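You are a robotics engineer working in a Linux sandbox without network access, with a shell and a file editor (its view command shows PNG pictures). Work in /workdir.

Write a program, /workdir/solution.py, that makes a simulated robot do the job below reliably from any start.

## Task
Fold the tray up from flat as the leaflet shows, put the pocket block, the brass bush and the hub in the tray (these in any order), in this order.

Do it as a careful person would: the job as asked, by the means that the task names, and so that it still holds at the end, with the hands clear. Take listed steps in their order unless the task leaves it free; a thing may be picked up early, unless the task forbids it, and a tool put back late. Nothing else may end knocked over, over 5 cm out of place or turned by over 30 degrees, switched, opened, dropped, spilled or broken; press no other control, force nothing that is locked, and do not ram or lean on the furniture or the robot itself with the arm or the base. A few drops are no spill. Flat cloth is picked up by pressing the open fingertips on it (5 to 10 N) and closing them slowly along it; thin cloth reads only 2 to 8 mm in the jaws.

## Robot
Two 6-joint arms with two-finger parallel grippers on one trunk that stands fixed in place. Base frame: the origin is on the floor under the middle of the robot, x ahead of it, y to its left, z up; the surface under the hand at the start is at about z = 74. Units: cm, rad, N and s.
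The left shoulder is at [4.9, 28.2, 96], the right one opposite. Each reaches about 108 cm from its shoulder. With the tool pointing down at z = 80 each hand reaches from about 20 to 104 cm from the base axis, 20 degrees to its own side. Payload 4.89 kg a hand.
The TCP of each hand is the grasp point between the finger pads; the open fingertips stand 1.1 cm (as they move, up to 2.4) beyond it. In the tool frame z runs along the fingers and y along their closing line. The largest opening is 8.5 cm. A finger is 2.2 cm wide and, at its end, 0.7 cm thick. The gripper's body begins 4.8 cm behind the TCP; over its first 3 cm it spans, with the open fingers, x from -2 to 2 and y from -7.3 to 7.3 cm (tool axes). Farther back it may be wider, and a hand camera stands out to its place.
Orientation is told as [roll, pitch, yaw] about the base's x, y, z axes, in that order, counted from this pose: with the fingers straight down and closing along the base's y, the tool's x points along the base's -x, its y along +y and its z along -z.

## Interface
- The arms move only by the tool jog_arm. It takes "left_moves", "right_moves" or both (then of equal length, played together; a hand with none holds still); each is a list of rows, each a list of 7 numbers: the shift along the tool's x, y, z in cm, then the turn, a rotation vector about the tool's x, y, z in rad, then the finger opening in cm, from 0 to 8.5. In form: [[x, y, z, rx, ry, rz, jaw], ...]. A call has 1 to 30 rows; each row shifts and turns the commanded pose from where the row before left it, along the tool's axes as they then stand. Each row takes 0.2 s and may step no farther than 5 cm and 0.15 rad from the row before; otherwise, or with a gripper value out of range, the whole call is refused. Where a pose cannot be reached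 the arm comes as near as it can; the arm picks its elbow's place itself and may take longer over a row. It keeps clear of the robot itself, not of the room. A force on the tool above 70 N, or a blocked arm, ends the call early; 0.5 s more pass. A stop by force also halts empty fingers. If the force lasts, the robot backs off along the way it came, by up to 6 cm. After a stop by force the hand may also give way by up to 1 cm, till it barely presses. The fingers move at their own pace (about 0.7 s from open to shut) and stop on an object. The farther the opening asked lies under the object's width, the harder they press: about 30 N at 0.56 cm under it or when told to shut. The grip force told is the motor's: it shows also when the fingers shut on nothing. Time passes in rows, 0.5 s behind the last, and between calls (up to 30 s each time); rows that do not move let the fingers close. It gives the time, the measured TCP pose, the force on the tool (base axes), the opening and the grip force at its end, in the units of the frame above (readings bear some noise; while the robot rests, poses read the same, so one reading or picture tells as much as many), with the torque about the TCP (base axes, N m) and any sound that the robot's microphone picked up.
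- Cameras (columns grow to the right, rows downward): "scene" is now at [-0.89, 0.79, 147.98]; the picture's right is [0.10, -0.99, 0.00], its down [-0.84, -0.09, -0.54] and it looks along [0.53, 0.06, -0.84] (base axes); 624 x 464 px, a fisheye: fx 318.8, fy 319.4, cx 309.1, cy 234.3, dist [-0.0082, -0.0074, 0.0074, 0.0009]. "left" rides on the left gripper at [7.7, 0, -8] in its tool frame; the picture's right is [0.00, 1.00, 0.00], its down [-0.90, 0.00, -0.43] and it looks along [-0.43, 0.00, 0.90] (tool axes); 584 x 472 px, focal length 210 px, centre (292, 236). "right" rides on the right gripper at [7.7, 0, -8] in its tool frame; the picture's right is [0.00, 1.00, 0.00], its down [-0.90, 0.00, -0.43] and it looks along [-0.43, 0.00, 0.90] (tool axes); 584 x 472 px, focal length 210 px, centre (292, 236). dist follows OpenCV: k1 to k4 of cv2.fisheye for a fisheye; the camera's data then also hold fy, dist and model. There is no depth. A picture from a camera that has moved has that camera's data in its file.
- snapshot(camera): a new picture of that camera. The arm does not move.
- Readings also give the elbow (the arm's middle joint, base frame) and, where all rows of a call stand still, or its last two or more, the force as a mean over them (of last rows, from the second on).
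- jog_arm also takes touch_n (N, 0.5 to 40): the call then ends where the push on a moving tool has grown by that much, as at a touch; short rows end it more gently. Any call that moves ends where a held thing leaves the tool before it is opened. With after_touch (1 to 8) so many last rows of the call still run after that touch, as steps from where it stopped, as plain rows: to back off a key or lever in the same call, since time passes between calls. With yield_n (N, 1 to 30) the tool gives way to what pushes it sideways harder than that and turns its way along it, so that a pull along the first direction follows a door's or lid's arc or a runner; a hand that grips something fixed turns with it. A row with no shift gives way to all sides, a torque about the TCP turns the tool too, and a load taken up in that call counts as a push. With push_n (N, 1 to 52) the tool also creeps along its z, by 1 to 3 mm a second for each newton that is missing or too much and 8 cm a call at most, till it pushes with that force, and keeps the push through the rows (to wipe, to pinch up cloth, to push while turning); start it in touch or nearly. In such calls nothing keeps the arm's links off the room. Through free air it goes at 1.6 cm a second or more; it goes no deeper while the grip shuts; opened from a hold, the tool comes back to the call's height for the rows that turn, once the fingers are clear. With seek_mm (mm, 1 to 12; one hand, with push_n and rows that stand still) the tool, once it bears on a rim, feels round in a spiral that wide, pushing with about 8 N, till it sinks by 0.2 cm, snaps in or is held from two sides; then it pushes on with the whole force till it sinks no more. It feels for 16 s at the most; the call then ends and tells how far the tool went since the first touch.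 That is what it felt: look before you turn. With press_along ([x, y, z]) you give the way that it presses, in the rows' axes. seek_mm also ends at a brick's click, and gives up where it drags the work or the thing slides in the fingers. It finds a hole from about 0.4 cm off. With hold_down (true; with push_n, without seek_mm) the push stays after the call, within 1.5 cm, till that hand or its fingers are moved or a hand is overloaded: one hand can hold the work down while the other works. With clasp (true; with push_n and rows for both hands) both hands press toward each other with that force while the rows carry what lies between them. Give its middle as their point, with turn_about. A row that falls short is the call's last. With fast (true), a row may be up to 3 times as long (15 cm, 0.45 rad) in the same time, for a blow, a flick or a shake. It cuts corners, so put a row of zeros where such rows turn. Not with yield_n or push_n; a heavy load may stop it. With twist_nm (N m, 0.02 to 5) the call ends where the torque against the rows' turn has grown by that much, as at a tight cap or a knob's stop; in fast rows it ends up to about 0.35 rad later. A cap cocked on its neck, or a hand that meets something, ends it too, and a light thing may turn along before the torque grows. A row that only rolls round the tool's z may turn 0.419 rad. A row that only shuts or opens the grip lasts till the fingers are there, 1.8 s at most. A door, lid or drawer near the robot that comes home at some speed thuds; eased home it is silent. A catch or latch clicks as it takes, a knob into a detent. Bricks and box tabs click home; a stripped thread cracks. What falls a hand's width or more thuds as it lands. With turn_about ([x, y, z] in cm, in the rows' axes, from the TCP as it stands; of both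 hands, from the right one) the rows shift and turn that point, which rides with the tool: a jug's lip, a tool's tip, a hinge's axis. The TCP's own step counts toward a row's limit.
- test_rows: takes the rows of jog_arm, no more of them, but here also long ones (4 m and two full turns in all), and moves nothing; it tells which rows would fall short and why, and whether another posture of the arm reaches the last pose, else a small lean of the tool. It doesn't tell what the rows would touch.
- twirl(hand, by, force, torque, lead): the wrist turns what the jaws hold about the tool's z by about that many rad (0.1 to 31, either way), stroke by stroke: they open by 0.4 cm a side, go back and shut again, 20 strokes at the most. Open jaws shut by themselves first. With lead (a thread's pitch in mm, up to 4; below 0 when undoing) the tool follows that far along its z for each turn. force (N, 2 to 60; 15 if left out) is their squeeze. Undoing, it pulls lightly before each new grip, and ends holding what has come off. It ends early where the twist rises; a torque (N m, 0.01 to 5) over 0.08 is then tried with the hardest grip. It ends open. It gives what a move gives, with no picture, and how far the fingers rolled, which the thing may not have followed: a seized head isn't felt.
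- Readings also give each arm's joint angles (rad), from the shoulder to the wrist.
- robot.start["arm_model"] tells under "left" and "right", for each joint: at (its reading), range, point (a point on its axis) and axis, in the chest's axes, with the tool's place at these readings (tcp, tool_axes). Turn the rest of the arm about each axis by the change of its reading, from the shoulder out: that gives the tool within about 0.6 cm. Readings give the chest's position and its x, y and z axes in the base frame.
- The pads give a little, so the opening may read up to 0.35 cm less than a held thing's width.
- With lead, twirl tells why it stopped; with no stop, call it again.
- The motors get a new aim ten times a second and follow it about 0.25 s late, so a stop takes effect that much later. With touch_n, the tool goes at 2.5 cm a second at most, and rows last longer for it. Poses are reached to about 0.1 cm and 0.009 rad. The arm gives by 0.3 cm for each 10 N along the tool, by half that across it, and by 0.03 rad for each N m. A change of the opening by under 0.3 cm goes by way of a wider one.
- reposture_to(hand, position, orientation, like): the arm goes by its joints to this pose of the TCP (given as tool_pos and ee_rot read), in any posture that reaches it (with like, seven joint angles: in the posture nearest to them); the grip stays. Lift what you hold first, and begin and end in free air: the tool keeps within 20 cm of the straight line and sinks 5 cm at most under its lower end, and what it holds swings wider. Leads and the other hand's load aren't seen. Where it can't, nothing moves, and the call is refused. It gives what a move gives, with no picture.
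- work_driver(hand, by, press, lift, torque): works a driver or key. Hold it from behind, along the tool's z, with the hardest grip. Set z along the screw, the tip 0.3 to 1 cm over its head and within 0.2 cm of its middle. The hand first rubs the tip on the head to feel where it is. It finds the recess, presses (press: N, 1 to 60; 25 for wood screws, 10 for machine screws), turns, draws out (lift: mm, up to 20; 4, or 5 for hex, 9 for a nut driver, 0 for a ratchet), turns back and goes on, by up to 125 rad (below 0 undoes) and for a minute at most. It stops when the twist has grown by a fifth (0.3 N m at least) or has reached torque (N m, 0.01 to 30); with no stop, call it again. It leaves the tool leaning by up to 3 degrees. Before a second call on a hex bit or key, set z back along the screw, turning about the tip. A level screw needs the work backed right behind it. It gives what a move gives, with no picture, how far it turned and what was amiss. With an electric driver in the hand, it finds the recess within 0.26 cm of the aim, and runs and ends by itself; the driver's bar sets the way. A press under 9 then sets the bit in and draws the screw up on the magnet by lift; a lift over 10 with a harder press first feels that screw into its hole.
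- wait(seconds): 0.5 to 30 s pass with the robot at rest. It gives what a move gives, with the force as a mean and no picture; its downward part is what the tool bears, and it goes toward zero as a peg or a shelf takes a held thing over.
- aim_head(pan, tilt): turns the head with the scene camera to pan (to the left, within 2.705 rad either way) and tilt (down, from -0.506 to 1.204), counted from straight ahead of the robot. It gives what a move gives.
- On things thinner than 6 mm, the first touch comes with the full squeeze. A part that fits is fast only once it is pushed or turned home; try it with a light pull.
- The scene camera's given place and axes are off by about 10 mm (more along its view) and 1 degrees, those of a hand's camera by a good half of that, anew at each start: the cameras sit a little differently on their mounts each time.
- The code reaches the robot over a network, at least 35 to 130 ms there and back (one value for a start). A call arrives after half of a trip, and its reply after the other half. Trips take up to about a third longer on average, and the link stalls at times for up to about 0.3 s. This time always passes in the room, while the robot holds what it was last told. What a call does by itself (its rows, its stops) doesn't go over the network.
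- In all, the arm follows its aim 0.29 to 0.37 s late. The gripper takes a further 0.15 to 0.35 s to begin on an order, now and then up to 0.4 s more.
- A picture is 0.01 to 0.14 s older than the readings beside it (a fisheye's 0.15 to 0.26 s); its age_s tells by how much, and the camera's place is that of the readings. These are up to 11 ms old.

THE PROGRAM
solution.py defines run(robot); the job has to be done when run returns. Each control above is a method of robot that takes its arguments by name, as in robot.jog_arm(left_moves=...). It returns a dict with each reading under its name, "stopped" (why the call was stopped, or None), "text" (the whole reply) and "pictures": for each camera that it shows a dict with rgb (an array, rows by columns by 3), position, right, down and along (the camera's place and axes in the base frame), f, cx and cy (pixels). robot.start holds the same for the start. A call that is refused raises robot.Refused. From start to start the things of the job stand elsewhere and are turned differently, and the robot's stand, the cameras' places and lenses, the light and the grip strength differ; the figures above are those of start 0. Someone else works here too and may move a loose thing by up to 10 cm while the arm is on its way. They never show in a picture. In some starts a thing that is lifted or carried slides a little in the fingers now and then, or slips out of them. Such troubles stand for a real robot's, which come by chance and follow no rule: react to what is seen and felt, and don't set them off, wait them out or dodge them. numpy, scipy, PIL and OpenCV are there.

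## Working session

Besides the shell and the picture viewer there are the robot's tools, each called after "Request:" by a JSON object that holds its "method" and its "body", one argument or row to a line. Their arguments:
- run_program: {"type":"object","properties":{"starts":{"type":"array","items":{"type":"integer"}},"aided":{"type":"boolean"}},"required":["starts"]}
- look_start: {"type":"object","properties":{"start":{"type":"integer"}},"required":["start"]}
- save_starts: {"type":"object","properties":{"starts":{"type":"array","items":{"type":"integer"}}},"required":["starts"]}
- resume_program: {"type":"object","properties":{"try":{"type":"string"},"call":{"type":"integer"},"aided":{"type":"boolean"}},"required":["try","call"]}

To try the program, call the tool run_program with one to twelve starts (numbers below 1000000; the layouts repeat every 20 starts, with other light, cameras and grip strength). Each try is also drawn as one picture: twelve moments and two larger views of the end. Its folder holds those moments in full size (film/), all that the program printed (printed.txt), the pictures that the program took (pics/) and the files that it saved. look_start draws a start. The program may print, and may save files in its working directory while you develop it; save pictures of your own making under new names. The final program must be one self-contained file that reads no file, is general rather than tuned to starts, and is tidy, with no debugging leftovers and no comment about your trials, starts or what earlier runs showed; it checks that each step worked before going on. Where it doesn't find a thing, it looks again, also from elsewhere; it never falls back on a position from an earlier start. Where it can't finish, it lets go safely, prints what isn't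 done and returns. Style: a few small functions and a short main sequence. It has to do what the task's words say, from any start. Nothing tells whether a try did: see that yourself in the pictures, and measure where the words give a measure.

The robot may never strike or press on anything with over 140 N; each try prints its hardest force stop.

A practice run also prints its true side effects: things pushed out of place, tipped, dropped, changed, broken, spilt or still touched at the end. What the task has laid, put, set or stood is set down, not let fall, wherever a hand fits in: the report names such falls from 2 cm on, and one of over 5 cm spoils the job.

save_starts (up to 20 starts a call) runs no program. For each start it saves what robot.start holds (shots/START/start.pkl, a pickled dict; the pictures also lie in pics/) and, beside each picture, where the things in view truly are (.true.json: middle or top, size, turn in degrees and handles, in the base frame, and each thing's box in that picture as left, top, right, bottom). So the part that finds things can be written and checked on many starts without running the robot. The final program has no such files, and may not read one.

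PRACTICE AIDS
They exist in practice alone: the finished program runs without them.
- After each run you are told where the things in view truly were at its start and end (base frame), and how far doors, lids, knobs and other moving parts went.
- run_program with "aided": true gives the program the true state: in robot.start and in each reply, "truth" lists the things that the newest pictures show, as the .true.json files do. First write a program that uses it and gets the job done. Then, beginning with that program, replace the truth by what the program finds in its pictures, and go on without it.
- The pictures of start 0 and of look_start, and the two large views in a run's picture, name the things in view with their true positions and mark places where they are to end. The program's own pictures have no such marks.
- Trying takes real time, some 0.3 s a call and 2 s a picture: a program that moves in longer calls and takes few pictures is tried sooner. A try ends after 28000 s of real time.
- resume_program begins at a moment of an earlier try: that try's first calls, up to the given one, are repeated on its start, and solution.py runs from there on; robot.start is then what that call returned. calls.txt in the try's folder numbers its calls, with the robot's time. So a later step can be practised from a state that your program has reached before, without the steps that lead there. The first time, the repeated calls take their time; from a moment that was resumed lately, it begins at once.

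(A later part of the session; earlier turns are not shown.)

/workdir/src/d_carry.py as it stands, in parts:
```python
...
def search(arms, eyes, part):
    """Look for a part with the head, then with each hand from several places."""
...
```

Request:
{"method": "run_program", "body": {
  "starts": [12,7,13,19,15,8],
  "aided": true
}}

```text
start 12: the program ran to its end; ended at 642 s after 320 calls; force stops 0; side effects: none; picture: runs/032_start12/film.png
truly, at the start (base frame, cm): tray middle [51.5, 8.2, 74.1], turned -128.0 degrees; pocket block middle [50.7, 40.1, 75.1], turned 101.0 degrees; tray inside top [51.8, 8.0, 74.3], turned -128.0 degrees; brass bush middle [71.8, -30.7, 75.6], turned -61.0 degrees; hub middle [57.1, -33.4, 75.3], turned -18.0 degrees; tray left inner wall middle [63.4, 23.2, 74.1], turned to 0.0 degrees (shut 90.0, open 0.0); tray left wall top middle [61.6, 21.0, 74.1], turned to 0.0 degrees (shut 90.0, open 0.0); tray left outer wall middle [59.8, 18.7, 74.1], turned to 0.0 degrees (shut 90.0, open 0.0); tray left front ear middle [53.0, 23.9, 74.1], turned to 0.0 degrees (shut 90.0, open 0.0); tray leaflet middle [81.0, 13.2, 87.3], turned -95.0 degrees; tray left back ear middle [66.4, 13.2, 74.1], turned to 0.0 degrees (shut 90.0, open 0.0); tray front wall middle [44.7, 13.6, 74.1], turned to 0.0 degrees (shut 90.0, open 0.0); tray back wall middle [58.4, 2.8, 74.1], turned to 0.0 degrees (shut 90.0, open 0.0); duct tape middle [84.0, 58.0, 76.4], turned -90.0 degrees; stapler arm middle [99.5, 37.9, 78.1], turned to -0.0 degrees (shut 0.0, open 9.0); stapler middle [99.5, 38.0, 75.6], turned -96.0 degrees
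truly, at the end (base frame, cm): tray middle [52.0, 8.3, 74.2], turned -129.0 degrees; pocket block middle [45.7, 36.6, 75.1], turned 115.0 degrees; tray inside top [52.3, 8.1, 74.3], turned -129.0 degrees; brass bush middle [71.8, -30.7, 75.6], turned -61.0 degrees; hub middle [57.1, -33.4, 75.3], turned -18.0 degrees; tray right wall top middle [45.4, 0.1, 79.2], turned to 92.8 degrees (shut 90.0, open 0.0); tray left wall top middle [58.6, 16.5, 79.2], turned to 95.1 degrees (shut 90.0, open 0.0); tray right outer wall middle [45.2, -0.1, 76.7], turned to 89.5 degrees (shut 90.0, open 0.0); tray left outer wall middle [58.9, 16.8, 76.7], turned to 89.5 degrees (shut 90.0, open 0.0); tray left inner wall middle [58.4, 16.2, 76.7], turned to 84.1 degrees (shut 90.0, open 0.0); tray front wall middle [47.3, 12.2, 76.7], turned to 90.8 degrees (shut 90.0, open 0.0); tray back wall middle [56.8, 4.5, 76.7], turned to 91.2 degrees (shut 90.0, open 0.0); duct tape middle [84.0, 58.0, 76.4], turned -90.0 degrees
truly, parts that move: tray left inner wall turns from 90 (shut) to 0 (open) degrees: 0 at the start, 0 to 110 on the way, 84.1 at the end; tray left wall top turns from 90 (shut) to 0 (open) degrees: 0 at the start, -0.4 to 98.7 on the way, 95.1 at the end; tray left outer wall turns from 90 (shut) to 0 (open) degrees: 0 at the start, -0.1 to 90.3 on the way, 89.5 at the end; tray left front ear turns from 90 (shut) to 0 (open) degrees: 0 at the start, -2.1 to 150.1 on the way, 89.5 at the end; tray left back ear turns from 90 (shut) to 0 (open) degrees: 0 at the start, 0 to 152.7 on the way, 89.5 at the end; tray front wall turns from 90 (shut) to 0 (open) degrees: 0 at the start, 0 to 135.3 on the way, 90.8 at the end; tray back wall turns from 90 (shut) to 0 (open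) degrees: 0 at the start, 0 to 131.6 on the way, 91.2 at the end; stapler arm turns from 0 (shut) to 9 (open) degrees: -0 at the start, -0 to -0 on the way, -0 at the end
roll over and lock the left end: not done yet
put the pocket block in the tray: the fingers met something on their way to the pocket block
put the pocket block in the tray: the pocket block is no longer where it was
put the pocket block in the tray: the pocket block is no longer where it was
put the pocket block in the tray: the pocket block is no longer where it was
Not done: put the pocket block in the tray; put the hub in the tray; put the brass bush in the tray

start 7: the program ran to its end; ended at 918 s after 467 calls; force stops 0; side effects: none; picture: runs/032_start7/film.png
truly, at the start (base frame, cm): tray middle [42.3, 0.5, 74.1], turned -112.0 degrees; pocket block middle [49.9, 28.8, 75.1], turned -177.0 degrees; tray inside top [42.7, 0.4, 74.3], turned -112.0 degrees; brass bush middle [47.1, -43.9, 75.6], turned 144.0 degrees; hub middle [59.5, -35.1, 75.3], turned 20.0 degrees; tray leaflet middle [68.3, -5.1, 87.3], turned -100.0 degrees; tray left back ear middle [55.3, 9.5, 74.1], turned to 0.0 degrees (shut 90.0, open 0.0); tray left outer wall middle [47.4, 12.9, 74.1], turned to 0.0 degrees (shut 90.0, open 0.0); tray left wall top middle [48.5, 15.6, 74.1], turned to 0.0 degrees (shut 90.0, open 0.0); tray back wall middle [50.4, -2.8, 74.1], turned to 0.0 degrees (shut 90.0, open 0.0); tray left inner wall middle [49.6, 18.2, 74.1], turned to 0.0 degrees (shut 90.0, open 0.0); tray left front ear middle [39.4, 16.0, 74.1], turned to 0.0 degrees (shut 90.0, open 0.0); tray front wall middle [34.3, 3.8, 74.1], turned to 0.0 degrees (shut 90.0, open 0.0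); tray right back ear middle [45.3, -14.9, 74.1], turned to 0.0 degrees (shut 90.0, open 0.0); tray right outer wall middle [37.3, -11.9, 74.1], turned to 0.0 degrees (shut 90.0, open 0.0); tray right inner wall middle [35.1, -17.2, 74.1], turned to 0.0 degrees (shut 90.0, open 0.0)
truly, at the end (base frame, cm): tray middle [44.1, 1.4, 74.1], turned -111.0 degrees; pocket block middle [45.6, 5.5, 75.4], turned 158.0 degrees; tray inside top [44.5, 1.3, 74.3], turned -111.0 degrees; brass bush middle [45.3, -3.8, 75.9], turned 144.0 degrees; hub middle [40.5, -1.9, 75.6], turned 21.0 degrees; tray left wall top middle [47.9, 11.2, 79.2], turned to 95.1 degrees (shut 90.0, open 0.0); tray right wall top middle [40.3, -8.4, 79.2], turned to 92.3 degrees (shut 90.0, open 0.0); tray left outer wall middle [48.0, 11.5, 76.7], turned to 89.5 degrees (shut 90.0, open 0.0); tray left inner wall middle [47.8, 10.9, 76.7], turned to 84.1 degrees (shut 90.0, open 0.0); tray right outer wall middle [40.2, -8.7, 76.7], turned to 89.5 degrees (shut 90.0, open 0.0); tray right inner wall middle [40.4, -8.0, 76.7], turned to 86.9 degrees (shut 90.0, open 0.0); tray right front ear middle [37.1, -7.1, 76.6], turned to 89.5 degrees (shut 90.0, open 0.0); duct tape middle [79.0, 48.0, 76.4], turned -90.0 degrees; tray leaflet middle [68.3, -5.1, 87.3], turned -100.0 degrees; tray back wall middle [49.8, -0.8, 76.7], turned to 91.1 degrees (shut 90.0, open 0.0); tray front wall middle [38.4, 3.6, 76.7], turned to 90.0 degrees (shut 90.0, open 0.0)
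truly, parts that move: tray left back ear turns from 90 (shut) to 0 (open) degrees: 0 at the start, -1.1 to 150 on the way, 89.5 at the end; tray left outer wall turns from 90 (shut) to 0 (open) degrees: 0 at the start, -0.2 to 90.5 on the way, 89.5 at the end; tray left wall top turns from 90 (shut) to 0 (open) degrees: 0 at the start, 0 to 99.3 on the way, 95.1 at the end; tray back wall turns from 90 (shut) to 0 (open) degrees: 0 at the start, 0 to 134.7 on the way, 91.1 at the end; tray left inner wall turns from 90 (shut) to 0 (open) degrees: 0 at the start, 0 to 110.2 on the way, 84.1 at the end; tray left front ear turns from 90 (shut) to 0 (open) degrees: 0 at the start, 0 to 149.6 on the way, 89.5 at the end; tray front wall turns from 90 (shut) to 0 (open) degrees: 0 at the start, 0 to 132.5 on the way, 90 at the end; tray right back ear turns from 90 (shut) to 0 (open) degrees: 0 at the start, -1.1 to 150 on the way, 89.5 at the end
roll over and lock the left end: not done yet
roll over and lock the left end: not done yet
roll over and lock the left end: not done yet
roll over and lock the right end: not done yet
put the pocket block in the tray: the pocket block is no longer where it was
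put the pocket block in the tray: the pocket block is no longer where it was
put the pocket block in the tray: the pocket block is no longer where it was
The tray is folded and filled.

start 13: the program ran to its end; ended at 643 s after 305 calls; force stops 0; side effects: none; picture: runs/032_start13/film.png
truly, at the start (base frame, cm): tray middle [63.9, -27.5, 74.1], turned -116.0 degrees; pocket block middle [68.1, 22.8, 75.1], turned -86.0 degrees; tray inside top [64.2, -27.7, 74.3], turned -116.0 degrees; brass bush middle [68.9, -56.3, 75.6], turned -178.0 degrees; hub middle [79.9, -38.6, 75.3], turned 92.0 degrees; tray right front ear middle [50.4, -35.6, 74.1], turned to 0.0 degrees (shut 90.0, open 0.0); tray right inner wall middle [55.5, -44.7, 74.1], turned to 0.0 degrees (shut 90.0, open 0.0); tray right wall top middle [56.7, -42.2, 74.1], turned to 0.0 degrees (shut 90.0, open 0.0); tray right outer wall middle [58.0, -39.6, 74.1], turned to 0.0 degrees (shut 90.0, open 0.0); tray left front ear middle [62.0, -11.9, 74.1], turned to 0.0 degrees (shut 90.0, open 0.0); tray right back ear middle [65.8, -43.2, 74.1], turned to 0.0 degrees (shut 90.0, open 0.0); tray front wall middle [56.0, -23.7, 74.1], turned to 0.0 degrees (shut 90.0, open 0.0); tray left inner wall middle [72.3, -10.3, 74.1], turned to 0.0 degrees (shut 90.0, open 0.0); tray left wall top middle [71.0, -12.9, 74.1], turned to 0.0 degrees (shut 90.0, open 0.0); tray left outer wall middle [69.7, -15.5, 74.1], turned to 0.0 degrees (shut 90.0, open 0.0); tray back wall middle [71.7, -31.4, 74.1], turned to 0.0 degrees (shut 90.0, open 0.0)
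truly, at the end (base frame, cm): tray middle [64.7, -27.1, 74.2], turned -116.0 degrees; pocket block middle [68.1, 22.8, 75.1], turned -86.0 degrees; tray inside top [65.0, -27.3, 74.3], turned -116.0 degrees; brass bush middle [68.9, -56.3, 75.6], turned -178.0 degrees; hub middle [79.9, -38.6, 75.3], turned 92.0 degrees; tray right wall top middle [60.0, -36.5, 79.2], turned to 91.3 degrees (shut 90.0, open 0.0); tray right outer wall middle [59.9, -36.8, 76.7], turned to 89.4 degrees (shut 90.0, open 0.0); tray left wall top middle [69.3, -17.7, 79.2], turned to 95.1 degrees (shut 90.0, open 0.0); tray left inner wall middle [69.2, -18.0, 76.7], turned to 84.0 degrees (shut 90.0, open 0.0); tray front wall middle [59.2, -24.4, 76.7], turned to 91.2 degrees (shut 90.0, open 0.0); tray left back ear middle [72.4, -19.2, 76.6], turned to 89.5 degrees (shut 90.0, open 0.0); tray back wall middle [70.2, -29.8, 76.7], turned to 90.3 degrees (shut 90.0, open 0.0)
truly, parts that move: tray right front ear turns from 90 (shut) to 0 (open) degrees: 0 at the start, -0.7 to 150.7 on the way, 89.5 at the end; tray right inner wall turns from 90 (shut) to 0 (open) degrees: 0 at the start, 0 to 108.6 on the way, 87.9 at the end; tray right wall top turns from 90 (shut) to 0 (open) degrees: 0 at the start, 0 to 98.8 on the way, 91.3 at the end; tray right outer wall turns from 90 (shut) to 0 (open) degrees: 0 at the start, 0 to 90.5 on the way, 89.4 at the end; tray left front ear turns from 90 (shut) to 0 (open) degrees: 0 at the start, -0.7 to 150.7 on the way, 89.5 at the end; tray right back ear turns from 90 (shut) to 0 (open) degrees: 0 at the start, 0 to 152.1 on the way, 89.5 at the end; tray front wall turns from 90 (shut) to 0 (open) degrees: 0 at the start, 0 to 134.5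 on the way, 91.2 at the end; tray left inner wall turns from 90 (shut) to 0 (open) degrees: 0 at the start, 0 to 110.1 on the way, 84 at the end
roll over and lock the left end: not done yet
put the pocket block in the tray: the pocket block is no longer where it was
put the pocket block in the tray: the pocket block is no longer where it was
put the pocket block in the tray: the pocket block is no longer where it was
put the pocket block in the tray: the pocket block is no longer where it was
Not done: put the pocket block in the tray; put the hub in the tray; put the brass bush in the tray

start 19: the program ran to its end; ended at 140 s after 89 calls; force stops 0; side effects: none; picture: runs/032_start19/film.png
truly, at the start (base frame, cm): tray middle [56.0, 0.9, 74.1], turned -116.0 degrees; pocket block middle [65.7, 35.1, 75.1], turned 12.0 degrees; tray inside top [56.3, 0.7, 74.3], turned -116.0 degrees; brass bush middle [44.4, -22.2, 75.6], turned -158.0 degrees; hub middle [71.7, -38.8, 75.3], turned 158.0 degrees; tray left inner wall middle [64.3, 18.1, 74.1], turned to 0.0 degrees (shut 90.0, open 0.0); tray right back ear middle [57.9, -14.8, 74.1], turned to 0.0 degrees (shut 90.0, open 0.0); tray left wall top middle [63.1, 15.5, 74.1], turned to 0.0 degrees (shut 90.0, open 0.0); tray left front ear middle [54.0, 16.5, 74.1], turned to 0.0 degrees (shut 90.0, open 0.0); tray left outer wall middle [61.8, 12.9, 74.1], turned to 0.0 degrees (shut 90.0, open 0.0); tray right inner wall middle [47.6, -16.4, 74.1], turned to 0.0 degrees (shut 90.0, open 0.0); tray right wall top middle [48.9, -13.8, 74.1], turned to 0.0 degrees (shut 90.0, open 0.0); tray right outer wall middle [50.1, -11.2, 74.1], turned to 0.0 degrees (shut 90.0,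 open 0.0); tray left back ear middle [69.4, 9.0, 74.1], turned to 0.0 degrees (shut 90.0, open 0.0); tray back wall middle [63.8, -2.9, 74.1], turned to 0.0 degrees (shut 90.0, open 0.0); tray front wall middle [48.1, 4.7, 74.1], turned to 0.0 degrees (shut 90.0, open 0.0)
truly, at the end (base frame, cm): tray middle [56.0, 0.9, 74.1], turned -116.0 degrees; pocket block middle [65.7, 35.1, 75.1], turned 12.0 degrees; tray inside top [56.4, 0.7, 74.3], turned -116.0 degrees; brass bush middle [44.4, -21.9, 75.6], turned -160.0 degrees; hub middle [71.7, -38.8, 75.3], turned 158.0 degrees; tray right inner wall middle [47.7, -16.3, 74.2], turned to -0.0 degrees (shut 90.0, open 0.0); tray left front ear middle [54.0, 16.5, 74.2], turned to 0.0 degrees (shut 90.0, open 0.0); tray right wall top middle [48.9, -13.8, 74.2], turned to -0.0 degrees (shut 90.0, open 0.0); tray right back ear middle [58.0, -14.7, 74.2], turned to 0.0 degrees (shut 90.0, open 0.0); tray left inner wall middle [64.3, 18.1, 74.2], turned to -0.0 degrees (shut 90.0, open 0.0); tray right outer wall middle [50.2, -11.2, 74.2], turned to 0.0 degrees (shut 90.0, open 0.0); tray left wall top middle [63.1, 15.5, 74.2], turned to -0.0 degrees (shut 90.0, open 0.0); tray left outer wall middle [61.8, 12.9, 74.2], turned to 0.0 degrees (shut 90.0, open 0.0); tray right front ear middle [42.5, -7.3, 74.2], turned to 0.0 degrees (shut 90.0, open 0.0); tray front wall middle [48.2, 4.7, 74.2], turned to 0.0 degrees (shut 90.0, open 0.0); tray left back ear middle [69.5, 9.0, 74.2], turned to 0.0 degrees (shut 90.0, open 0.0)
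truly, parts that move: tray left inner wall turns from 90 (shut) to 0 (open) degrees: 0 at the start, 0 to 0 on the way, -0 at the end; tray right back ear turns from 90 (shut) to 0 (open) degrees: 0 at the start, 0 to 0 on the way, 0 at the end; tray left wall top turns from 90 (shut) to 0 (open) degrees: 0 at the start, 0 to 0 on the way, -0 at the end; tray left front ear turns from 90 (shut) to 0 (open) degrees: 0 at the start, 0 to 0 on the way, 0 at the end; tray left outer wall turns from 90 (shut) to 0 (open) degrees: 0 at the start, 0 to 0 on the way, 0 at the end; tray right inner wall turns from 90 (shut) to 0 (open) degrees: 0 at the start, 0 to 0 on the way, -0 at the end; tray right wall top turns from 90 (shut) to 0 (open) degrees: 0 at the start, 0 to 0 on the way, -0 at the end; tray right outer wall turns from 90 (shut) to 0 (open) degrees: 0 at the start, 0 to 0 on the way, 0 at the end
fold up the front wall: there is no room to move the brass bush aside
fold up the front wall: there is no room to move the brass bush aside
fold up the front wall: there is no room to move the brass bush aside
fold up the front wall: there is no room to move the brass bush aside
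Not done: fold up the front wall; fold up the back wall; turn in the left ears; turn in the right ears; roll over and lock the left end; roll over and lock the right end; put the pocket block in the tray; put the hub in the tray; put the brass bush in the tray

start 15: the program ran to its end; ended at 121 s after 79 calls; force stops 0; side effects: none; picture: runs/032_start15/film.png
truly, at the start (base frame, cm): tray middle [50.4, -5.1, 74.1], turned 73.0 degrees; pocket block middle [46.2, 35.0, 75.1], turned -34.0 degrees; tray inside top [50.0, -5.0, 74.3], turned 73.0 degrees; brass bush middle [49.0, -38.9, 75.6], turned 106.0 degrees; hub middle [36.7, -25.8, 75.3], turned 20.0 degrees; tray right wall top middle [55.1, 10.5, 74.1], turned to 0.0 degrees (shut 90.0, open 0.0); tray right inner wall middle [55.9, 13.2, 74.1], turned to 0.0 degrees (shut 90.0, open 0.0); tray right front ear middle [62.4, 5.0, 74.1], turned to 0.0 degrees (shut 90.0, open 0.0); tray right outer wall middle [54.3, 7.7, 74.1], turned to 0.0 degrees (shut 90.0, open 0.0); tray right back ear middle [46.0, 10.0, 74.1], turned to 0.0 degrees (shut 90.0, open 0.0); tray leaflet middle [82.9, -5.2, 87.3], turned -84.0 degrees; tray front wall middle [58.7, -7.6, 74.1], turned to 0.0 degrees (shut 90.0, open 0.0); tray left front ear middle [54.7, -20.2, 74.1], turned to 0.0 degrees (shut 90.0, open 0.0); tray left inner wall middle [44.8, -23.4, 74.1], turned to 0.0 degrees (shut 90.0, open 0.0); tray left wall top middle [45.6, -20.7, 74.1], turned to 0.0 degrees (shut 90.0, open 0.0); tray back wall middle [42.0, -2.6, 74.1], turned to 0.0 degrees (shut 90.0, open 0.0)
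truly, at the end (base frame, cm): tray middle [50.2, -5.1, 74.1], turned 73.0 degrees; pocket block middle [46.2, 35.0, 75.1], turned -34.0 degrees; tray inside top [49.9, -5.0, 74.3], turned 73.0 degrees; brass bush middle [49.0, -38.9, 75.6], turned 106.0 degrees; hub middle [36.7, -25.8, 75.3], turned 20.0 degrees; tray left inner wall middle [44.7, -23.4, 74.2], turned to -0.0 degrees (shut 90.0, open 0.0); tray right inner wall middle [55.8, 13.2, 74.2], turned to -0.0 degrees (shut 90.0, open 0.0); tray right back ear middle [47.7, 9.4, 76.5], turned to -0.0 degrees (shut 90.0, open 0.0); tray left wall top middle [45.5, -20.7, 74.2], turned to -0.0 degrees (shut 90.0, open 0.0); tray right wall top middle [55.0, 10.5, 74.2], turned to -0.0 degrees (shut 90.0, open 0.0); tray left front ear middle [54.6, -20.3, 74.2], turned to 0.0 degrees (shut 90.0, open 0.0); tray left outer wall middle [46.4, -18.0, 74.2], turned to 0.0 degrees (shut 90.0, open 0.0); tray right outer wall middle [54.1, 7.7, 74.2], turned to 0.0 degrees (shut 90.0, open 0.0); tray left back ear middle [40.1, -15.9, 76.5], turned to -0.0 degrees (shut 90.0, open 0.0); tray right front ear middle [62.3, 5.0, 74.2], turned to 0.0 degrees (shut 90.0, open 0.0); tray back wall middle [43.9, -3.2, 76.7], turned to 79.3 degrees (shut 90.0, open 0.0)
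truly, parts that move: tray right wall top turns from 90 (shut) to 0 (open) degrees: 0 at the start, 0 to 0 on the way, -0 at the end; tray right inner wall turns from 90 (shut) to 0 (open) degrees: 0 at the start, 0 to 0 on the way, -0 at the end; tray right front ear turns from 90 (shut) to 0 (open) degrees: 0 at the start, 0 to 0 on the way, 0 at the end; tray right outer wall turns from 90 (shut) to 0 (open) degrees: 0 at the start, 0 to 0 on the way, 0 at the end; tray right back ear turns from 90 (shut) to 0 (open) degrees: 0 at the start, 0 to 0 on the way, -0 at the end; tray front wall turns from 90 (shut) to 0 (open) degrees: 0 at the start, 0 to 0 on the way, 0 at the end; tray left front ear turns from 90 (shut) to 0 (open) degrees: 0 at the start, 0 to 0 on the way, 0 at the end; tray left inner wall turns from 90 (shut) to 0 (open) degrees: 0 at the start, 0 to 0 on the way, -0 at the end
fold up the front wall: the hub is no longer where it was
fold up the back wall: the hub is no longer where it was
fold up the back wall: the hub is no longer where it was
fold up the back wall: the hub is no longer where it was
fold up the back wall: the hub is no longer where it was
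Not done: fold up the back wall; turn in the left ears; turn in the right ears; roll over and lock the left end; roll over and lock the right end; put the pocket block in the tray; put the hub in the tray; put the brass bush in the tray

start 8: the program ran to its end; ended at 346 s after 176 calls; force stops 0; side effects: none; picture: runs/032_start8/film.png
truly, at the start (base frame, cm): tray middle [52.4, 10.8, 74.1], turned 132.0 degrees; pocket block middle [52.6, 39.0, 75.1], turned -135.0 degrees; tray inside top [52.1, 10.5, 74.3], turned 132.0 degrees; brass bush middle [61.4, -29.1, 75.6], turned -129.0 degrees; hub middle [55.6, -19.4, 75.3], turned 159.0 degrees; tray left back ear middle [54.8, -4.8, 74.1], turned to 0.0 degrees (shut 90.0, open 0.0); tray right front ear middle [50.0, 26.3, 74.1], turned to 0.0 degrees (shut 90.0, open 0.0); tray front wall middle [58.9, 16.6, 74.1], turned to 0.0 degrees (shut 90.0, open 0.0); tray left inner wall middle [65.1, -3.5, 74.1], turned to 0.0 degrees (shut 90.0, open 0.0); tray left wall top middle [63.2, -1.4, 74.1], turned to 0.0 degrees (shut 90.0, open 0.0); tray left outer wall middle [61.3, 0.8, 74.1], turned to 0.0 degrees (shut 90.0, open 0.0); tray right outer wall middle [43.5, 20.8, 74.1], turned to 0.0 degrees (shut 90.0, open 0.0); tray right wall top middle [41.5, 22.9, 74.1], turned to 0.0 degrees (shut 90.0, open 0.0); tray leaflet middle [83.5, 13.7, 87.3], turned -86.0 degrees; tray back wall middle [45.9, 5.0, 74.1], turned to 0.0 degrees (shut 90.0, open 0.0); tray right inner wall middle [39.7, 25.0, 74.1], turned to 0.0 degrees (shut 90.0, open 0.0)
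truly, at the end (base frame, cm): tray middle [52.7, 10.1, 74.1], turned 132.0 degrees; pocket block middle [52.6, 39.0, 75.1], turned -135.0 degrees; tray inside top [52.4, 9.8, 74.3], turned 132.0 degrees; brass bush middle [61.4, -29.1, 75.6], turned -129.0 degrees; hub middle [55.6, -19.4, 75.3], turned 159.0 degrees; tray right inner wall middle [44.6, 19.2, 80.8], turned to 16.9 degrees (shut 90.0, open 0.0); tray right wall top middle [43.5, 20.4, 78.5], turned to 58.0 degrees (shut 90.0, open 0.0); tray left back ear middle [56.7, -0.3, 77.1], turned to 91.5 degrees (shut 90.0, open 0.0); tray right outer wall middle [44.5, 19.4, 76.2], turned to 51.8 degrees (shut 90.0, open 0.0); tray left inner wall middle [65.5, -4.2, 74.2], turned to -0.0 degrees (shut 90.0, open 0.0); tray left wall top middle [63.6, -2.0, 74.2], turned to -0.0 degrees (shut 90.0, open 0.0); tray left outer wall middle [61.7, 0.1, 74.2], turned to 0.4 degrees (shut 90.0, open 0.0); tray back wall middle [47.8, 5.6, 76.7], turned to 78.4 degrees (shut 90.0, open 0.0); tray right back ear middle [42.7, 15.3, 77.1], turned to 88.7 degrees (shut 90.0, open 0.0); tray left front ear middle [62.7, 4.8, 77.0], turned to 89.0 degrees (shut 90.0, open 0.0); tray front wall middle [57.6, 14.5, 76.7], turned to 80.6 degrees (shut 90.0, open 0.0)
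truly, parts that move: tray left back ear turns from 90 (shut) to 0 (open) degrees: 0 at the start, 0 to 153.4 on the way, 91.5 at the end; tray right front ear turns from 90 (shut) to 0 (open) degrees: 0 at the start, -2.4 to 152.1 on the way, 89.1 at the end; tray front wall turns from 90 (shut) to 0 (open) degrees: 0 at the start, 0 to 135.5 on the way, 80.6 at the end; tray left inner wall turns from 90 (shut) to 0 (open) degrees: 0 at the start, 0 to 0 on the way, -0 at the end; tray left wall top turns from 90 (shut) to 0 (open) degrees: 0 at the start, 0 to 0 on the way, -0 at the end; tray left outer wall turns from 90 (shut) to 0 (open) degrees: 0 at the start, 0 to 0.6 on the way, 0.4 at the end; tray right outer wall turns from 90 (shut) to 0 (open) degrees: 0 at the start, -0.2 to 90.8 on the way, 51.8 at the end; tray right wall top turns from 90 (shut) to 0 (open) degrees: 0 at the start, 0 to 99.5 on the way, 58 at the end
roll over and lock the left end: the left hand did not get where it was sent
roll over and lock the left end: the tray cannot be made out
roll over and lock the left end: the tray cannot be made out
roll over and lock the left end: the tray cannot be made out
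Not done: roll over and lock the left end; roll over and lock the right end; put the pocket block in the tray; put the hub in the tray; put the brass bush in the tray
```

```bash
cd /workdir/runs; head -30 032_start7/trace.txt | cut -c1-200; grep -h table 032_*/trace.txt | cut -c1-30; grep -n "lock_end" 032_start7/trace.txt | grep -E "SEE|tuck|seat" | head -48 | cut -c1-230
```

```text
  2 PART pocket block True fits 0.92 0.62 49.2 29.9 err -0.72 1.13 yaw 1 z 75.1 tilt 0
  2 PART hub True fits 0.91 59.9 -33.7 err 0.39 1.36 yaw -47 z 75.3 tilt 0
  2 PART brass bush True fits 0.86 48.1 -43.2 err 0.96 0.65 yaw -4 z 75.6 tilt 0
  3 4s survey/withdraw |L c 3.00 12.00 15.00 t 2.84 12.04 14.97 F -0 -0 0 w 0.00/22 |R c 3.00 -12.00 15.00 t 2.90 -11.98 14.96 F -1 -0 0 w 0.00/22  
  5 6s survey |L c -0.00 22.00 15.00 t 0.16 21.90 15.14 F 1 2 -0 w 0.00/22  
  6 8s survey |R c 0.00 -3.00 4.00 t -0.01 -2.97 4.08 F 0 -1 -1 w 0.00/22  
  7 10s survey/lower |R c -0.01 -2.97 1.58 t 0.10 -3.02 1.53 F -0 0 1 w 0.00/22  
  8 12s survey/lower |R c -0.01 -2.97 -2.42 t 0.08 -3.00 0.30 F 1 0 1 w 0.00/17 STOP stopped in row 8 (right hand): the force on the tool changed by as much as was asked; the commanded pose now l 
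  9 14s survey/withdraw/rise |R c 0.08 -3.00 12.00 t 0.05 -3.08 11.97 F 0 0 -0 w 0.00/22  
 10 15s survey/withdraw |R c 3.00 -12.00 15.00 t 2.96 -11.86 15.02 F -1 1 -0 w 0.00/21  
 11 18s survey |L c 0.00 12.00 15.00 t 0.01 12.08 14.94 F 0 -0 0 w 0.00/22 |R c -0.00 -12.00 15.00 t 0.02 -12.17 14.98 F -0 -1 -1 w 0.00/22  
 14 22s survey |L c 3.00 12.00 15.00 t 3.00 11.91 15.09 F -1 0 1 w 0.00/22 |R c 3.00 -12.00 15.00 t 3.00 -11.91 15.06 F 1 -1 -0 w 0.00/22  
 17 SEE raise_wall/follow_tray q 0.97 at 42.3 0.5 -22.4 err 0.00 -0.00 
 18 26s raise_wall/hold_floor |R c 3.00 -0.56 9.23 t 2.97 -0.81 9.13 F -0 1 0 w 0.00/22  
 19 SEE raise_wall/hold_floor/follow_tray q 0.98 at 42.3 0.5 -22.4 err 0.00 -0.01 
 20 27s raise_wall/hold_floor |R c 3.00 -0.56 1.73 t 2.92 -0.46 1.80 F -0 -0 -0 w 0.00/22  
 21 29s raise_wall/hold_floor |R c 3.00 -0.56 -0.27 t 3.17 -0.49 0.37 F -2 -2 16 w 0.00/21  
 22 30s raise_wall/hold_floor/lean_on |R c 2.79 -0.62 -0.85 t 3.17 -0.50 0.35 F 2 -2 28 w 0.00/22  
 23 32s raise_wall/hold_floor/lean_on |R c 2.68 -0.67 -0.93 t 3.16 -0.50 0.35 F 3 -1 29 w 0.00/22  
 24 SEE raise_wall/hold_floor/follow_tray q 0.98 at 42.3 0.5 -22.4 err -0.09 0.00 
 25 35s raise_wall/fold_wall/prise |L c -13.02 0.00 1.00 t -13.04 -0.05 1.09 F 0 0 0 w 0.00/22 |r c 2.68 -0.68 -0.93 t 3.16 -0.51 0.35 F 3 1 29 w 0.00/22  
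 26 36s raise_wall/fold_wall/prise |L c -13.02 0.00 0.20 t -12.98 -0.02 0.16 F -0 0 0 w 0.00/22 |r c 2.68 -0.68 -0.93 t 3.16 -0.51 0.35 F 2 0 28 w 0.00/22  
 27 39s raise_wall/fold_wall/prise |L c -11.89 -0.00 0.07 t -12.29 0.06 0.06 F -6 -0 2 w 0.00/17 |r c 2.68 -0.68 -0.93 t 3.16 -0.51 0.35 F 4 -0 28 w 0.00/22  
 28 40s raise_wall/fold_wall/prise |L c -11.58 0.00 0.07 t -12.27 0.07 0.07 F -16 -1 4 w 0.00/17 |r c 2.68 -0.68 -0.93 t 3.18 -0.50 0.35 F 3 1 29 w 0.00/22  
 29 42s raise_wall/fold_wall/prise |L c -10.04 0.00 3.42 t -10.70 0.10 3.62 F -20 4 11 w 0.00/18 |r c 2.68 -0.68 -0.93 t 3.36 -0.48 0.33 F 9 -0 28 w 0.00/22  
 30 43s raise_wall/fold_wall/prise |L c -12.77 -0.00 0.65 t -12.86 -0.08 0.66 F -1 -0 1 w 0.00/21 |r c 2.68 -0.68 -0.93 t 3.36 -0.49 0.33 F 8 -1 27 w 0.00/22  
 31 47s raise_wall/fold_wall |L c -7.61 0.00 3.93 t -7.82 0.02 3.97 F -5 1 1 w 0.00/17 |r c 2.68 -0.68 -0.93 t 3.35 -0.48 0.33 F 7 -1 28 w 0.00/21  
 32 50s raise_wall/fold_wall |L c -4.56 6.00 2.81 t -4.75 6.03 2.89 F -5 -2 2 w 0.00/17 |r c 2.68 -0.68 -0.93 t 3.32 -0.48 0.33 F 6 0 28 w 0.00/21  
 34 63s raise_wall/fold_wall |L c -9.77 6.00 9.00 t -9.75 6.08 8.97 F 1 1 -1 w 0.00/21 |r c 2.68 -0.68 -0.93 t 3.31 -0.47 0.33 F 6 -0 28 w 0.00/22  
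 35 65s raise_wall/review/withdraw/rise |L c -9.77 6.00 12.03 t -9.81 6.02 12.02 F 1 -0 -1 w 0.00/21 |r c 2.68 -0.68 -0.93 t 3.30 -0.48 0.33 F 6 -1 28 w 0.00/22  
table 73.9999129020163 {'left'
table 74.01002379993494 {'left
table 74.02000951998731 {'left
table 74.00000000000001 {'left
table 74.00000951998732 {'left
table 74.00990814183416 {'left
95:105 SEE lock_end/raise_end/follow_tray q 1.00 at 42.2 0.5 -22.8 err -0.07 -0.01 w+=77/77 e-+=88/89 e++=89/89 e--=88/89 e+-=88/89
97:107 SEE lock_end/raise_end/hold_floor/follow_tray q 0.99 at 42.3 0.5 -22.8 err -0.05 -0.01 w-=76/75 w+=78/77 e-+=88/89 e++=89/89 e--=88/89 e+-=88/89
102:112 SEE lock_end/raise_end/hold_floor/follow_tray q 0.99 at 42.3 0.5 -22.7 err -0.02 0.03 w-=76/75 w+=78/77 e-+=88/89 e++=89/89 e--=88/89 e+-=88/89
115:126 SEE lock_end/raise_end/review/follow_tray q 0.97 at 42.3 0.6 -22.8 err 0.03 0.07 w+=78/77 e-+=88/89 e++=89/89 e--=88/89 e+-=88/89 o+=47/48 i+=24/23
117:128 SEE lock_end/hold_ears/follow_tray q 0.97 at 42.3 0.6 -22.8 err 0.03 0.06 w-=76/75 w+=78/77 e++=89/89 e--=88/89 e+-=88/89 o+=47/48 i+=25/23
121:132 SEE lock_end/hold_ears/follow_tray q 0.73 at 42.4 0.5 -22.6 err 0.07 -0.08 w-=83/89 w+=91/90 e++=89/89 e--=88/90 e+-=88/90 o+=46/48 i+=24/23
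122:134 SEE lock_end/hold_ears/follow_tray q 0.96 at 42.4 0.6 -22.7 err 0.06 -0.03 w-=89/89 w+=91/90 e++=89/89 e--=88/90 e+-=88/90 o+=47/48 i+=25/23
131:144 SEE lock_end/follow_tray q 1.00 at 42.3 0.5 -23.0 err -0.09 -0.02 w-=90/89 w+=91/90 e++=89/89 e--=88/90 e+-=88/91 o+=52/52 t+=56/56 i+=22/23
132:145 329s lock_end/tuck_flap |L c -0.00 16.10 11.01 t 0.02 16.07 11.02 F -0 -0 -1 w 6.55/0 |r c 0.02 -10.62 4.53 t 0.23 -10.65 4.83 F -0 -2 5 w 6.64/1  
133:146 332s lock_end/tuck_flap |L c -0.00 10.67 4.39 t -0.03 10.62 4.46 F -0 1 1 w 6.55/0 |r c 0.02 -10.62 4.53 t 0.23 -10.65 4.83 F 0 -1 5 w 6.64/2  
134:147 334s lock_end/tuck_flap |L c -0.00 9.04 4.16 t -0.00 9.01 4.25 F 1 1 -0 w 3.85/1 |r c 0.02 -10.62 4.53 t 0.24 -10.66 4.83 F 0 -1 5 w 6.64/1  
135:148 335s lock_end/tuck_flap |L c -0.00 9.20 3.50 t 0.08 9.14 3.73 F 0 1 -0 w 3.62/1 |r c 0.02 -10.62 4.51 t 0.24 -10.64 4.94 F 1 -1 4 w 6.54/0 STOP stopped in row 3 (left hand): the held thing left the tool; the commanded pose
136:149 337s lock_end/tuck_flap |L c -0.00 9.20 3.50 t -0.01 9.20 3.54 F 1 -0 1 w 3.62/1 |R c 0.02 -10.62 4.55 t 0.07 -10.53 4.75 F 1 -2 9 w 6.70/3  
137:150 338s lock_end/tuck_flap |L c -0.00 9.45 2.80 t 0.01 9.46 2.97 F -1 0 -1 w 3.09/1 |r c 0.02 -10.62 4.52 t 0.08 -10.52 4.83 F 0 -1 5 w 6.58/0 STOP stopped in row 3 (left hand): the held thing left the tool; the commanded pos
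138:151 339s lock_end/tuck_flap |L c -0.00 9.45 2.80 t 0.06 9.49 2.93 F 1 1 3 w 3.09/1 |R c 0.02 -10.62 4.55 t 0.07 -10.56 4.77 F 2 -0 9 w 6.68/2  
139:152 340s lock_end/tuck_flap |L c -0.00 9.47 1.70 t 0.11 9.48 1.96 F -0 1 3 w 3.09/2 |r c 0.02 -10.62 4.55 t 0.06 -10.57 4.77 F 1 1 9 w 6.68/2  
140:153 342s lock_end/tuck_flap |L c -0.00 9.47 0.70 t 0.12 9.46 0.86 F -1 1 2 w 3.09/1 |r c 0.02 -10.62 4.55 t 0.06 -10.57 4.77 F 1 0 8 w 6.68/2  
141:154 344s lock_end/tuck_flap |L c 0.00 9.77 0.81 t 0.03 9.69 0.90 F 1 -1 0 w 2.60/5 |r c 0.02 -10.62 4.55 t 0.07 -10.61 4.76 F 1 -1 8 w 6.68/2  
142:155 345s lock_end/tuck_flap |L c -0.00 10.07 0.90 t 0.03 9.95 0.98 F -0 -2 -0 w 2.15/8 |r c 0.02 -10.62 4.55 t 0.06 -10.60 4.76 F 1 1 8 w 6.68/2  
143:156 347s lock_end/tuck_flap |L c -0.00 10.32 0.95 t 0.01 10.25 0.96 F 0 -2 -1 w 1.65/8 |r c 0.02 -10.62 4.55 t 0.07 -10.58 4.76 F 0 1 8 w 6.68/2  
144:157 349s lock_end/tuck_flap |L c -0.00 10.57 0.95 t -0.04 10.51 1.01 F -1 -0 -1 w 0.91/17 |r c 0.02 -10.62 4.55 t 0.06 -10.61 4.75 F 1 -0 8 w 6.68/2  
145:158 350s lock_end/tuck_flap |L c -0.00 10.57 0.95 t -0.02 10.50 1.01 F 0 -1 -1 w 0.91/16 |r c 0.02 -10.62 4.55 t 0.06 -10.60 4.75 F 1 0 8 w 6.68/2  
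146:159 352s lock_end/tuck_flap |L c -0.00 10.57 0.95 t -0.03 10.52 1.01 F -0 0 0 w 0.98/5 |r c 0.02 -10.62 4.55 t 0.05 -10.59 4.75 F 0 1 8 w 6.68/2  
147:160 354s lock_end/tuck_flap |L c -0.00 10.57 0.05 t 0.05 10.52 0.45 F 1 2 8 w 0.93/5 |r c 0.02 -10.62 4.55 t 0.06 -10.59 4.75 F 1 0 8 w 6.68/2  
148:161 357s lock_end/tuck_flap |L c -0.00 10.57 9.19 t 0.03 10.48 9.33 F 1 0 -0 w 4.00/0 |r c 0.02 -10.62 4.55 t 0.05 -10.59 4.75 F 0 0 8 w 6.68/2  
151:164 SEE lock_end/follow_tray q 0.99 at 42.2 0.5 -22.9 err -0.12 0.01 w-=92/90 w+=92/92 e++=89/90 e--=88/90 e+-=88/92 o+=90/90 t+=90/70 i+=90/108
152:165 364s lock_end/seat_flap |L c -0.00 10.30 6.20 t -0.06 10.61 6.07 F 0 -1 -0 w 0.00/20 |r c 0.14 -10.59 4.55 t 0.18 -10.57 4.74 F 1 0 6 w 6.68/1  
153:166 368s lock_end/seat_flap |L c -0.00 10.30 4.00 t 0.09 10.30 5.56 F -10 6 40 w 0.00/17 |r c 0.14 -10.59 4.55 t 0.12 -10.58 4.76 F 1 0 8 w 6.68/1  
154:167 369s lock_end/seat_flap |L c -0.00 10.30 9.00 t 0.08 10.21 8.99 F -0 -1 0 w 0.00/21 |r c 0.14 -10.59 4.55 t 0.15 -10.58 4.75 F 0 -1 8 w 6.68/2  
159:172 SEE lock_end/review/follow_tray q 1.00 at 42.2 0.5 -23.0 err -0.10 0.02 w+=92/92 e-+=87/90 e++=89/90 e--=88/89 e+-=88/90 o+=90/90 t+=90/70 i+=90/107
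161:174 SEE lock_end/raise_end/follow_tray q 1.00 at 42.2 0.5 -23.0 err -0.09 0.02 w+=92/92 e-+=87/90 e++=89/90 e--=88/89 e+-=88/90 o+=90/90 t+=90/70 i+=90/107
163:176 SEE lock_end/hold_ears/follow_tray q 1.00 at 42.2 0.5 -22.9 err -0.08 0.02 w-=91/90 w+=92/92 e++=89/90 e--=88/89 e+-=88/90 o+=90/90 t+=90/70 i+=90/107
168:181 SEE lock_end/hold_ears/follow_tray q 1.00 at 42.6 0.4 -22.6 err 0.06 -0.01 w-=92/92 w+=93/91 e++=89/90 e--=88/89 e+-=88/90 o+=90/90 t+=90/70 i+=90/106
169:182 398s lock_end/tuck_flap |L c 0.00 16.10 11.02 t 0.08 16.11 11.07 F -0 0 0 w 6.58/0 |r c -0.43 -10.71 4.54 t -0.42 -10.68 4.83 F 0 -2 8 w 6.65/3  
170:183 401s lock_end/tuck_flap |L c 0.00 10.67 4.40 t -0.15 10.66 4.38 F -0 0 0 w 6.58/0 |r c -0.43 -10.71 4.54 t -0.44 -10.68 4.83 F -1 -0 9 w 6.66/3  
171:184 403s lock_end/tuck_flap |L c -0.00 9.04 4.17 t -0.09 9.09 4.10 F -0 -0 0 w 4.03/0 |r c -0.43 -10.71 4.54 t -0.43 -10.67 4.83 F -1 -0 9 w 6.67/3  
172:185 405s lock_end/tuck_flap |L c -0.00 9.20 3.50 t -0.09 9.19 3.54 F 0 1 -0 w 3.64/0 |r c -0.43 -10.71 4.54 t -0.43 -10.67 4.83 F -2 -1 9 w 6.67/3  
173:186 407s lock_end/tuck_flap |L c -0.00 9.45 2.80 t -0.06 9.42 2.78 F -0 1 1 w 3.15/0 |r c -0.43 -10.71 4.54 t -0.43 -10.67 4.83 F -1 -1 9 w 6.67/3  
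174:187 409s lock_end/tuck_flap |L c -0.00 9.47 1.70 t -0.08 9.52 1.64 F 0 -0 -0 w 3.08/0 |r c -0.43 -10.71 4.54 t -0.43 -10.67 4.83 F 0 -1 9 w 6.67/3  
175:188 410s lock_end/tuck_flap |L c -0.00 9.47 0.70 t -0.13 9.50 0.61 F 1 1 0 w 3.08/0 |r c -0.43 -10.71 4.54 t -0.43 -10.67 4.83 F -0 -0 9 w 6.67/3  
176:189 411s lock_end/tuck_flap |L c 0.00 9.78 0.80 t -0.09 9.82 0.81 F 0 -1 1 w 2.47/0 |r c -0.43 -10.71 4.54 t -0.43 -10.67 4.82 F -1 -0 8 w 6.67/2  
177:190 413s lock_end/tuck_flap |L c -0.00 10.08 0.90 t -0.10 10.12 0.88 F -0 0 1 w 1.88/0 |r c -0.43 -10.71 4.54 t -0.43 -10.67 4.82 F -1 -1 8 w 6.67/2  
178:191 415s lock_end/tuck_flap |L c 0.00 10.33 0.95 t -0.11 10.18 0.88 F 0 1 0 w 1.40/0 |r c -0.43 -10.71 4.54 t -0.43 -10.67 4.82 F -0 -0 8 w 6.67/2  
179:192 417s lock_end/tuck_flap |L c -0.00 10.58 0.95 t -0.04 10.49 0.91 F -0 -1 0 w 0.90/3 |r c -0.43 -10.71 4.46 t -0.46 -10.63 4.80 F -3 -0 11 w 6.34/4  
180:193 418s lock_end/tuck_flap |L c -0.00 10.58 0.95 t -0.04 10.49 0.90 F -0 -1 -0 w 0.90/27 |r c -0.43 -10.71 4.50 t -0.40 -10.66 4.84 F 1 0 3 w 6.52/0 STOP stopped in row 1 (right hand): the held thing left the tool; the comman
181:194 420s lock_end/tuck_flap |L c -0.00 10.58 0.95 t -0.02 10.52 0.90 F -2 -4 0 w 0.90/27 |R c -0.43 -10.71 4.54 t -0.46 -10.64 4.77 F 1 1 9 w 6.67/3  
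182:195 421s lock_end/tuck_flap |L c -0.00 10.58 0.95 t -0.05 10.54 0.90 F 1 -2 0 w 0.90/5 |r c -0.43 -10.71 4.54 t -0.45 -10.63 4.78 F -1 1 8 w 6.66/2  
183:196 423s lock_end/tuck_flap |L c -0.00 10.58 0.05 t 0.06 10.53 0.32 F -2 1 7 w 0.90/4 |r c -0.43 -10.71 4.54 t -0.44 -10.64 4.78 F -2 1 8 w 6.66/3  
```

```bash
cd /workdir; cat > dev/tucks.py <<'E'
import sys,glob,re
for f in sorted(glob.glob(f'/workdir/runs/{sys.argv[1]}*/trace.txt')):
    L=open(f).read().split('\n'); print(f.split('/')[-2])
    for i,l in enumerate(L):
        if 'tuck_flap' in l and 'tuck_flap' not in L[i+1]:
            h='L' if '|L' in l else 'R'; s='+' if h=='L' else '-'
            j=i
            while 'tuck_flap' in L[j]: j-=1
            own=[re.search(r'\|'+h+r' c (.*?) t (.*?) F (.*?) w (\S+)',x) for x in L[j+1:i+1]]
            own=[m for m in own if m]
            n=int(sys.argv[2]) if len(sys.argv)>2 else 4
            out=f" {L[j+1].split()[0]:>3s}{h} "+' ; '.join(f"{' '.join(m[2].split()[1:])} F{','.join(m[3].split()[1:])} {m[4]}" for m in own[-1-n:-1])
            if any('click' in x for x in L[j:i+1]): out+=' CLICK'
            for x in L[i+1:i+14]:
                if 'SEE' in x:
                    out+=' => '+' '.join(re.findall(r'[oti]\%s=\S+/(\S+)'%s,x))
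                    if 'review' in x: break
                if 'seat_flap' in x and ' 4.00 t' in x: m=re.search(r'\|'+h+r' c (.*?) t (.*?) F (.*?) w',x); out+=f" seat {m[2].split()[2]} {x.count('click')}"
                if 'tuck' in x: break
            print(out)
E
python dev/tucks.py 032 5; grep -h -E "^(shut|tuck-1.7|## tucked|seat)" runs/028_start0/trace.txt runs/029_start1[024]/trace.txt runs/029_start7/trace.txt | sed -E 's/fw=.*(l|r)ow/\1ow/' | cut -c1-110
```

```text
032_start12
 145L 10.23 0.95 F1,-0 1.40/0 ; 10.35 0.96 F-2,0 0.95/4 ; 10.39 0.96 F-2,-1 0.93/45 ; 10.41 0.96 F-4,1 0.93/8 ; 10.43 0.51 F-4,11 0.93/10 => 90 70 109 seat 5.52 0 => 90 72 107
 181L 10.35 0.85 F2,0 0.90/4 ; 10.36 0.91 F-3,0 0.90/4 ; 10.39 0.87 F-2,0 0.90/45 ; 10.41 0.92 F-4,-0 0.90/8 ; 10.44 0.52 F-3,10 0.90/10 CLICK => 90 80 99 seat 5.35 0 => 90 91 88
 247R -10.59 0.83 F1,1 0.91/6 ; -10.55 1.00 F1,-1 0.91/6 ; -10.56 1.00 F3,0 0.91/44 ; -10.55 1.02 F2,-0 0.98/8 ; -10.57 0.59 F-1,12 0.92/11 CLICK => 90 80 98 seat 5.34 0 => 90 93 86
032_start13
 145L 10.17 0.91 F-2,-1 1.57/6 ; 10.45 0.92 F-3,0 0.92/2 ; 10.49 0.89 F-1,-0 0.92/26 ; 10.48 0.90 F-1,1 0.92/4 ; 10.49 0.48 F-1,7 0.92/5 => 90 71 108 seat 5.51 0 => 90 72 106
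 181L 10.23 1.00 F0,1 1.38/0 ; 10.44 1.02 F-2,1 0.94/2 ; 10.45 1.02 F0,-0 0.94/27 ; 10.44 1.03 F-1,1 0.94/4 ; 10.45 0.61 F-2,8 0.94/5 CLICK => 90 80 99 seat 5.36 0 => 89 88 91
 246R -10.31 1.03 F-2,0 1.46/3 ; -10.56 0.95 F1,-1 0.92/13 ; -10.55 0.95 F1,0 0.92/14 ; -10.55 0.95 F2,-0 0.92/14 ; -10.54 0.67 F-0,15 0.92/14 => 90 79 100 seat 5.31 2 => 89 91 88
032_start15
032_start19
032_start7
 145L 10.25 0.96 F-2,-1 1.65/8 ; 10.51 1.01 F-0,-1 0.91/17 ; 10.50 1.01 F-1,-1 0.91/16 ; 10.52 1.01 F0,0 0.98/5 ; 10.52 0.45 F2,8 0.93/5 => 90 70 108 seat 5.56 0 => 90 70 107
 182L 10.49 0.91 F-1,0 0.90/3 ; 10.49 0.90 F-1,-0 0.90/27 ; 10.52 0.90 F-4,0 0.90/27 ; 10.54 0.90 F-2,0 0.90/5 ; 10.53 0.32 F1,7 0.90/4 => 90 70 109 seat 5.51 0 => 90 70 107
 219L 10.33 0.89 F-2,-1 1.41/1 ; 10.50 0.96 F-3,-0 0.94/2 ; 10.53 0.95 F-3,0 0.94/26 ; 10.52 0.95 F-2,-0 0.94/4 ; 10.54 0.31 F-3,8 0.94/5 => 90 71 108 seat 5.50 0 => 90 73 106
 255L 10.43 0.86 F0,0 1.39/0 ; 10.58 0.86 F-6,2 0.93/4 ; 10.62 0.86 F-3,0 0.93/26 ; 10.63 0.87 F-3,0 0.96/5 ; 10.66 0.32 F-3,8 0.96/4 => 90 77 102 seat 5.32 2 => 90 92 87
 354R -10.16 0.97 F6,-1 1.60/5 ; -10.43 0.98 F5,1 0.96/2 ; -10.44 0.86 F5,-1 0.90/25 ; -10.45 0.88 F1,-0 0.90/5 ; -10.45 0.34 F3,7 0.90/5 CLICK => 90 81 98 seat 5.33 0 => 90 92 87
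032_start8
tuck-1.7 l cmd -0.00 9.04 0.65 | tip 0.01 9.00 0.73 | F 0 -4 0 | w 2.08
shut l cmd -0.00 10.58 0.70 | tip 0.02 10.59 0.70 | F -1 0 2 | w 0.92
## tucked 69.2 9.0 121.0 row=90 rwt=80 riw=99
seat l cmd 0.00 10.30 4.00 | tip -0.07 10.14 5.32 | F -4 2 28 | w 0.0
tuck-1.7 r cmd 0.00 -9.04 0.65 | tip -0.05 -8.97 0.90 | F 3 1 4 | w 2.08
shut r cmd -0.00 -10.57 0.70 | tip 0.00 -10.55 0.69 | F -1 3 1 | w 0.93
## tucked 69.3 9.0 121.0 row=90 rwt=95 riw=84
seat r cmd -0.00 -10.30 4.00 | tip -0.04 -10.33 5.35 | F -4 2 25 | w 0.0
tuck-1.7 l cmd 0.00 9.16 0.65 | tip 0.03 9.09 0.60 | F -0 -0 -0 | w 1.84
shut l cmd -0.00 10.58 0.70 | tip -0.00 10.49 0.77 | F 1 -3 -1 | w 0.95
## tucked 51.2 8.2 -129.0 row=1
seat l cmd 0.00 10.30 4.00 | tip 0.08 10.36 5.54 | F -12 -1 40 | w 0.0
tuck-1.7 l cmd -0.00 9.13 0.65 | tip -0.01 9.05 0.64 | F -0 1 0 | w 1.88
shut l cmd -0.00 10.57 0.70 | tip -0.02 10.61 0.73 | F 1 2 1 | w 0.91
## tucked 56.9 0.4 43.0 row=90 rwt=78 riw=101
seat l cmd 0.00 10.30 4.00 | tip 0.03 10.36 5.34 | F -7 -3 26 | w 0.01
tuck-1.7 l cmd 0.00 9.61 0.66 | tip -0.02 9.75 0.60 | F 1 3 -0 | w 0.93
shut l cmd 0.00 10.57 0.70 | tip 0.07 10.58 0.72 | F -0 -3 0 | w 0.96
## tucked 42.0 0.7 -114.0 low=90 lwt=78 liw=101
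seat l cmd -0.00 10.30 4.00 | tip 0.18 10.23 5.33 | F -7 -3 33 | w 0.01grep: runs/028_start0/trace.txt: No such file or directory
```

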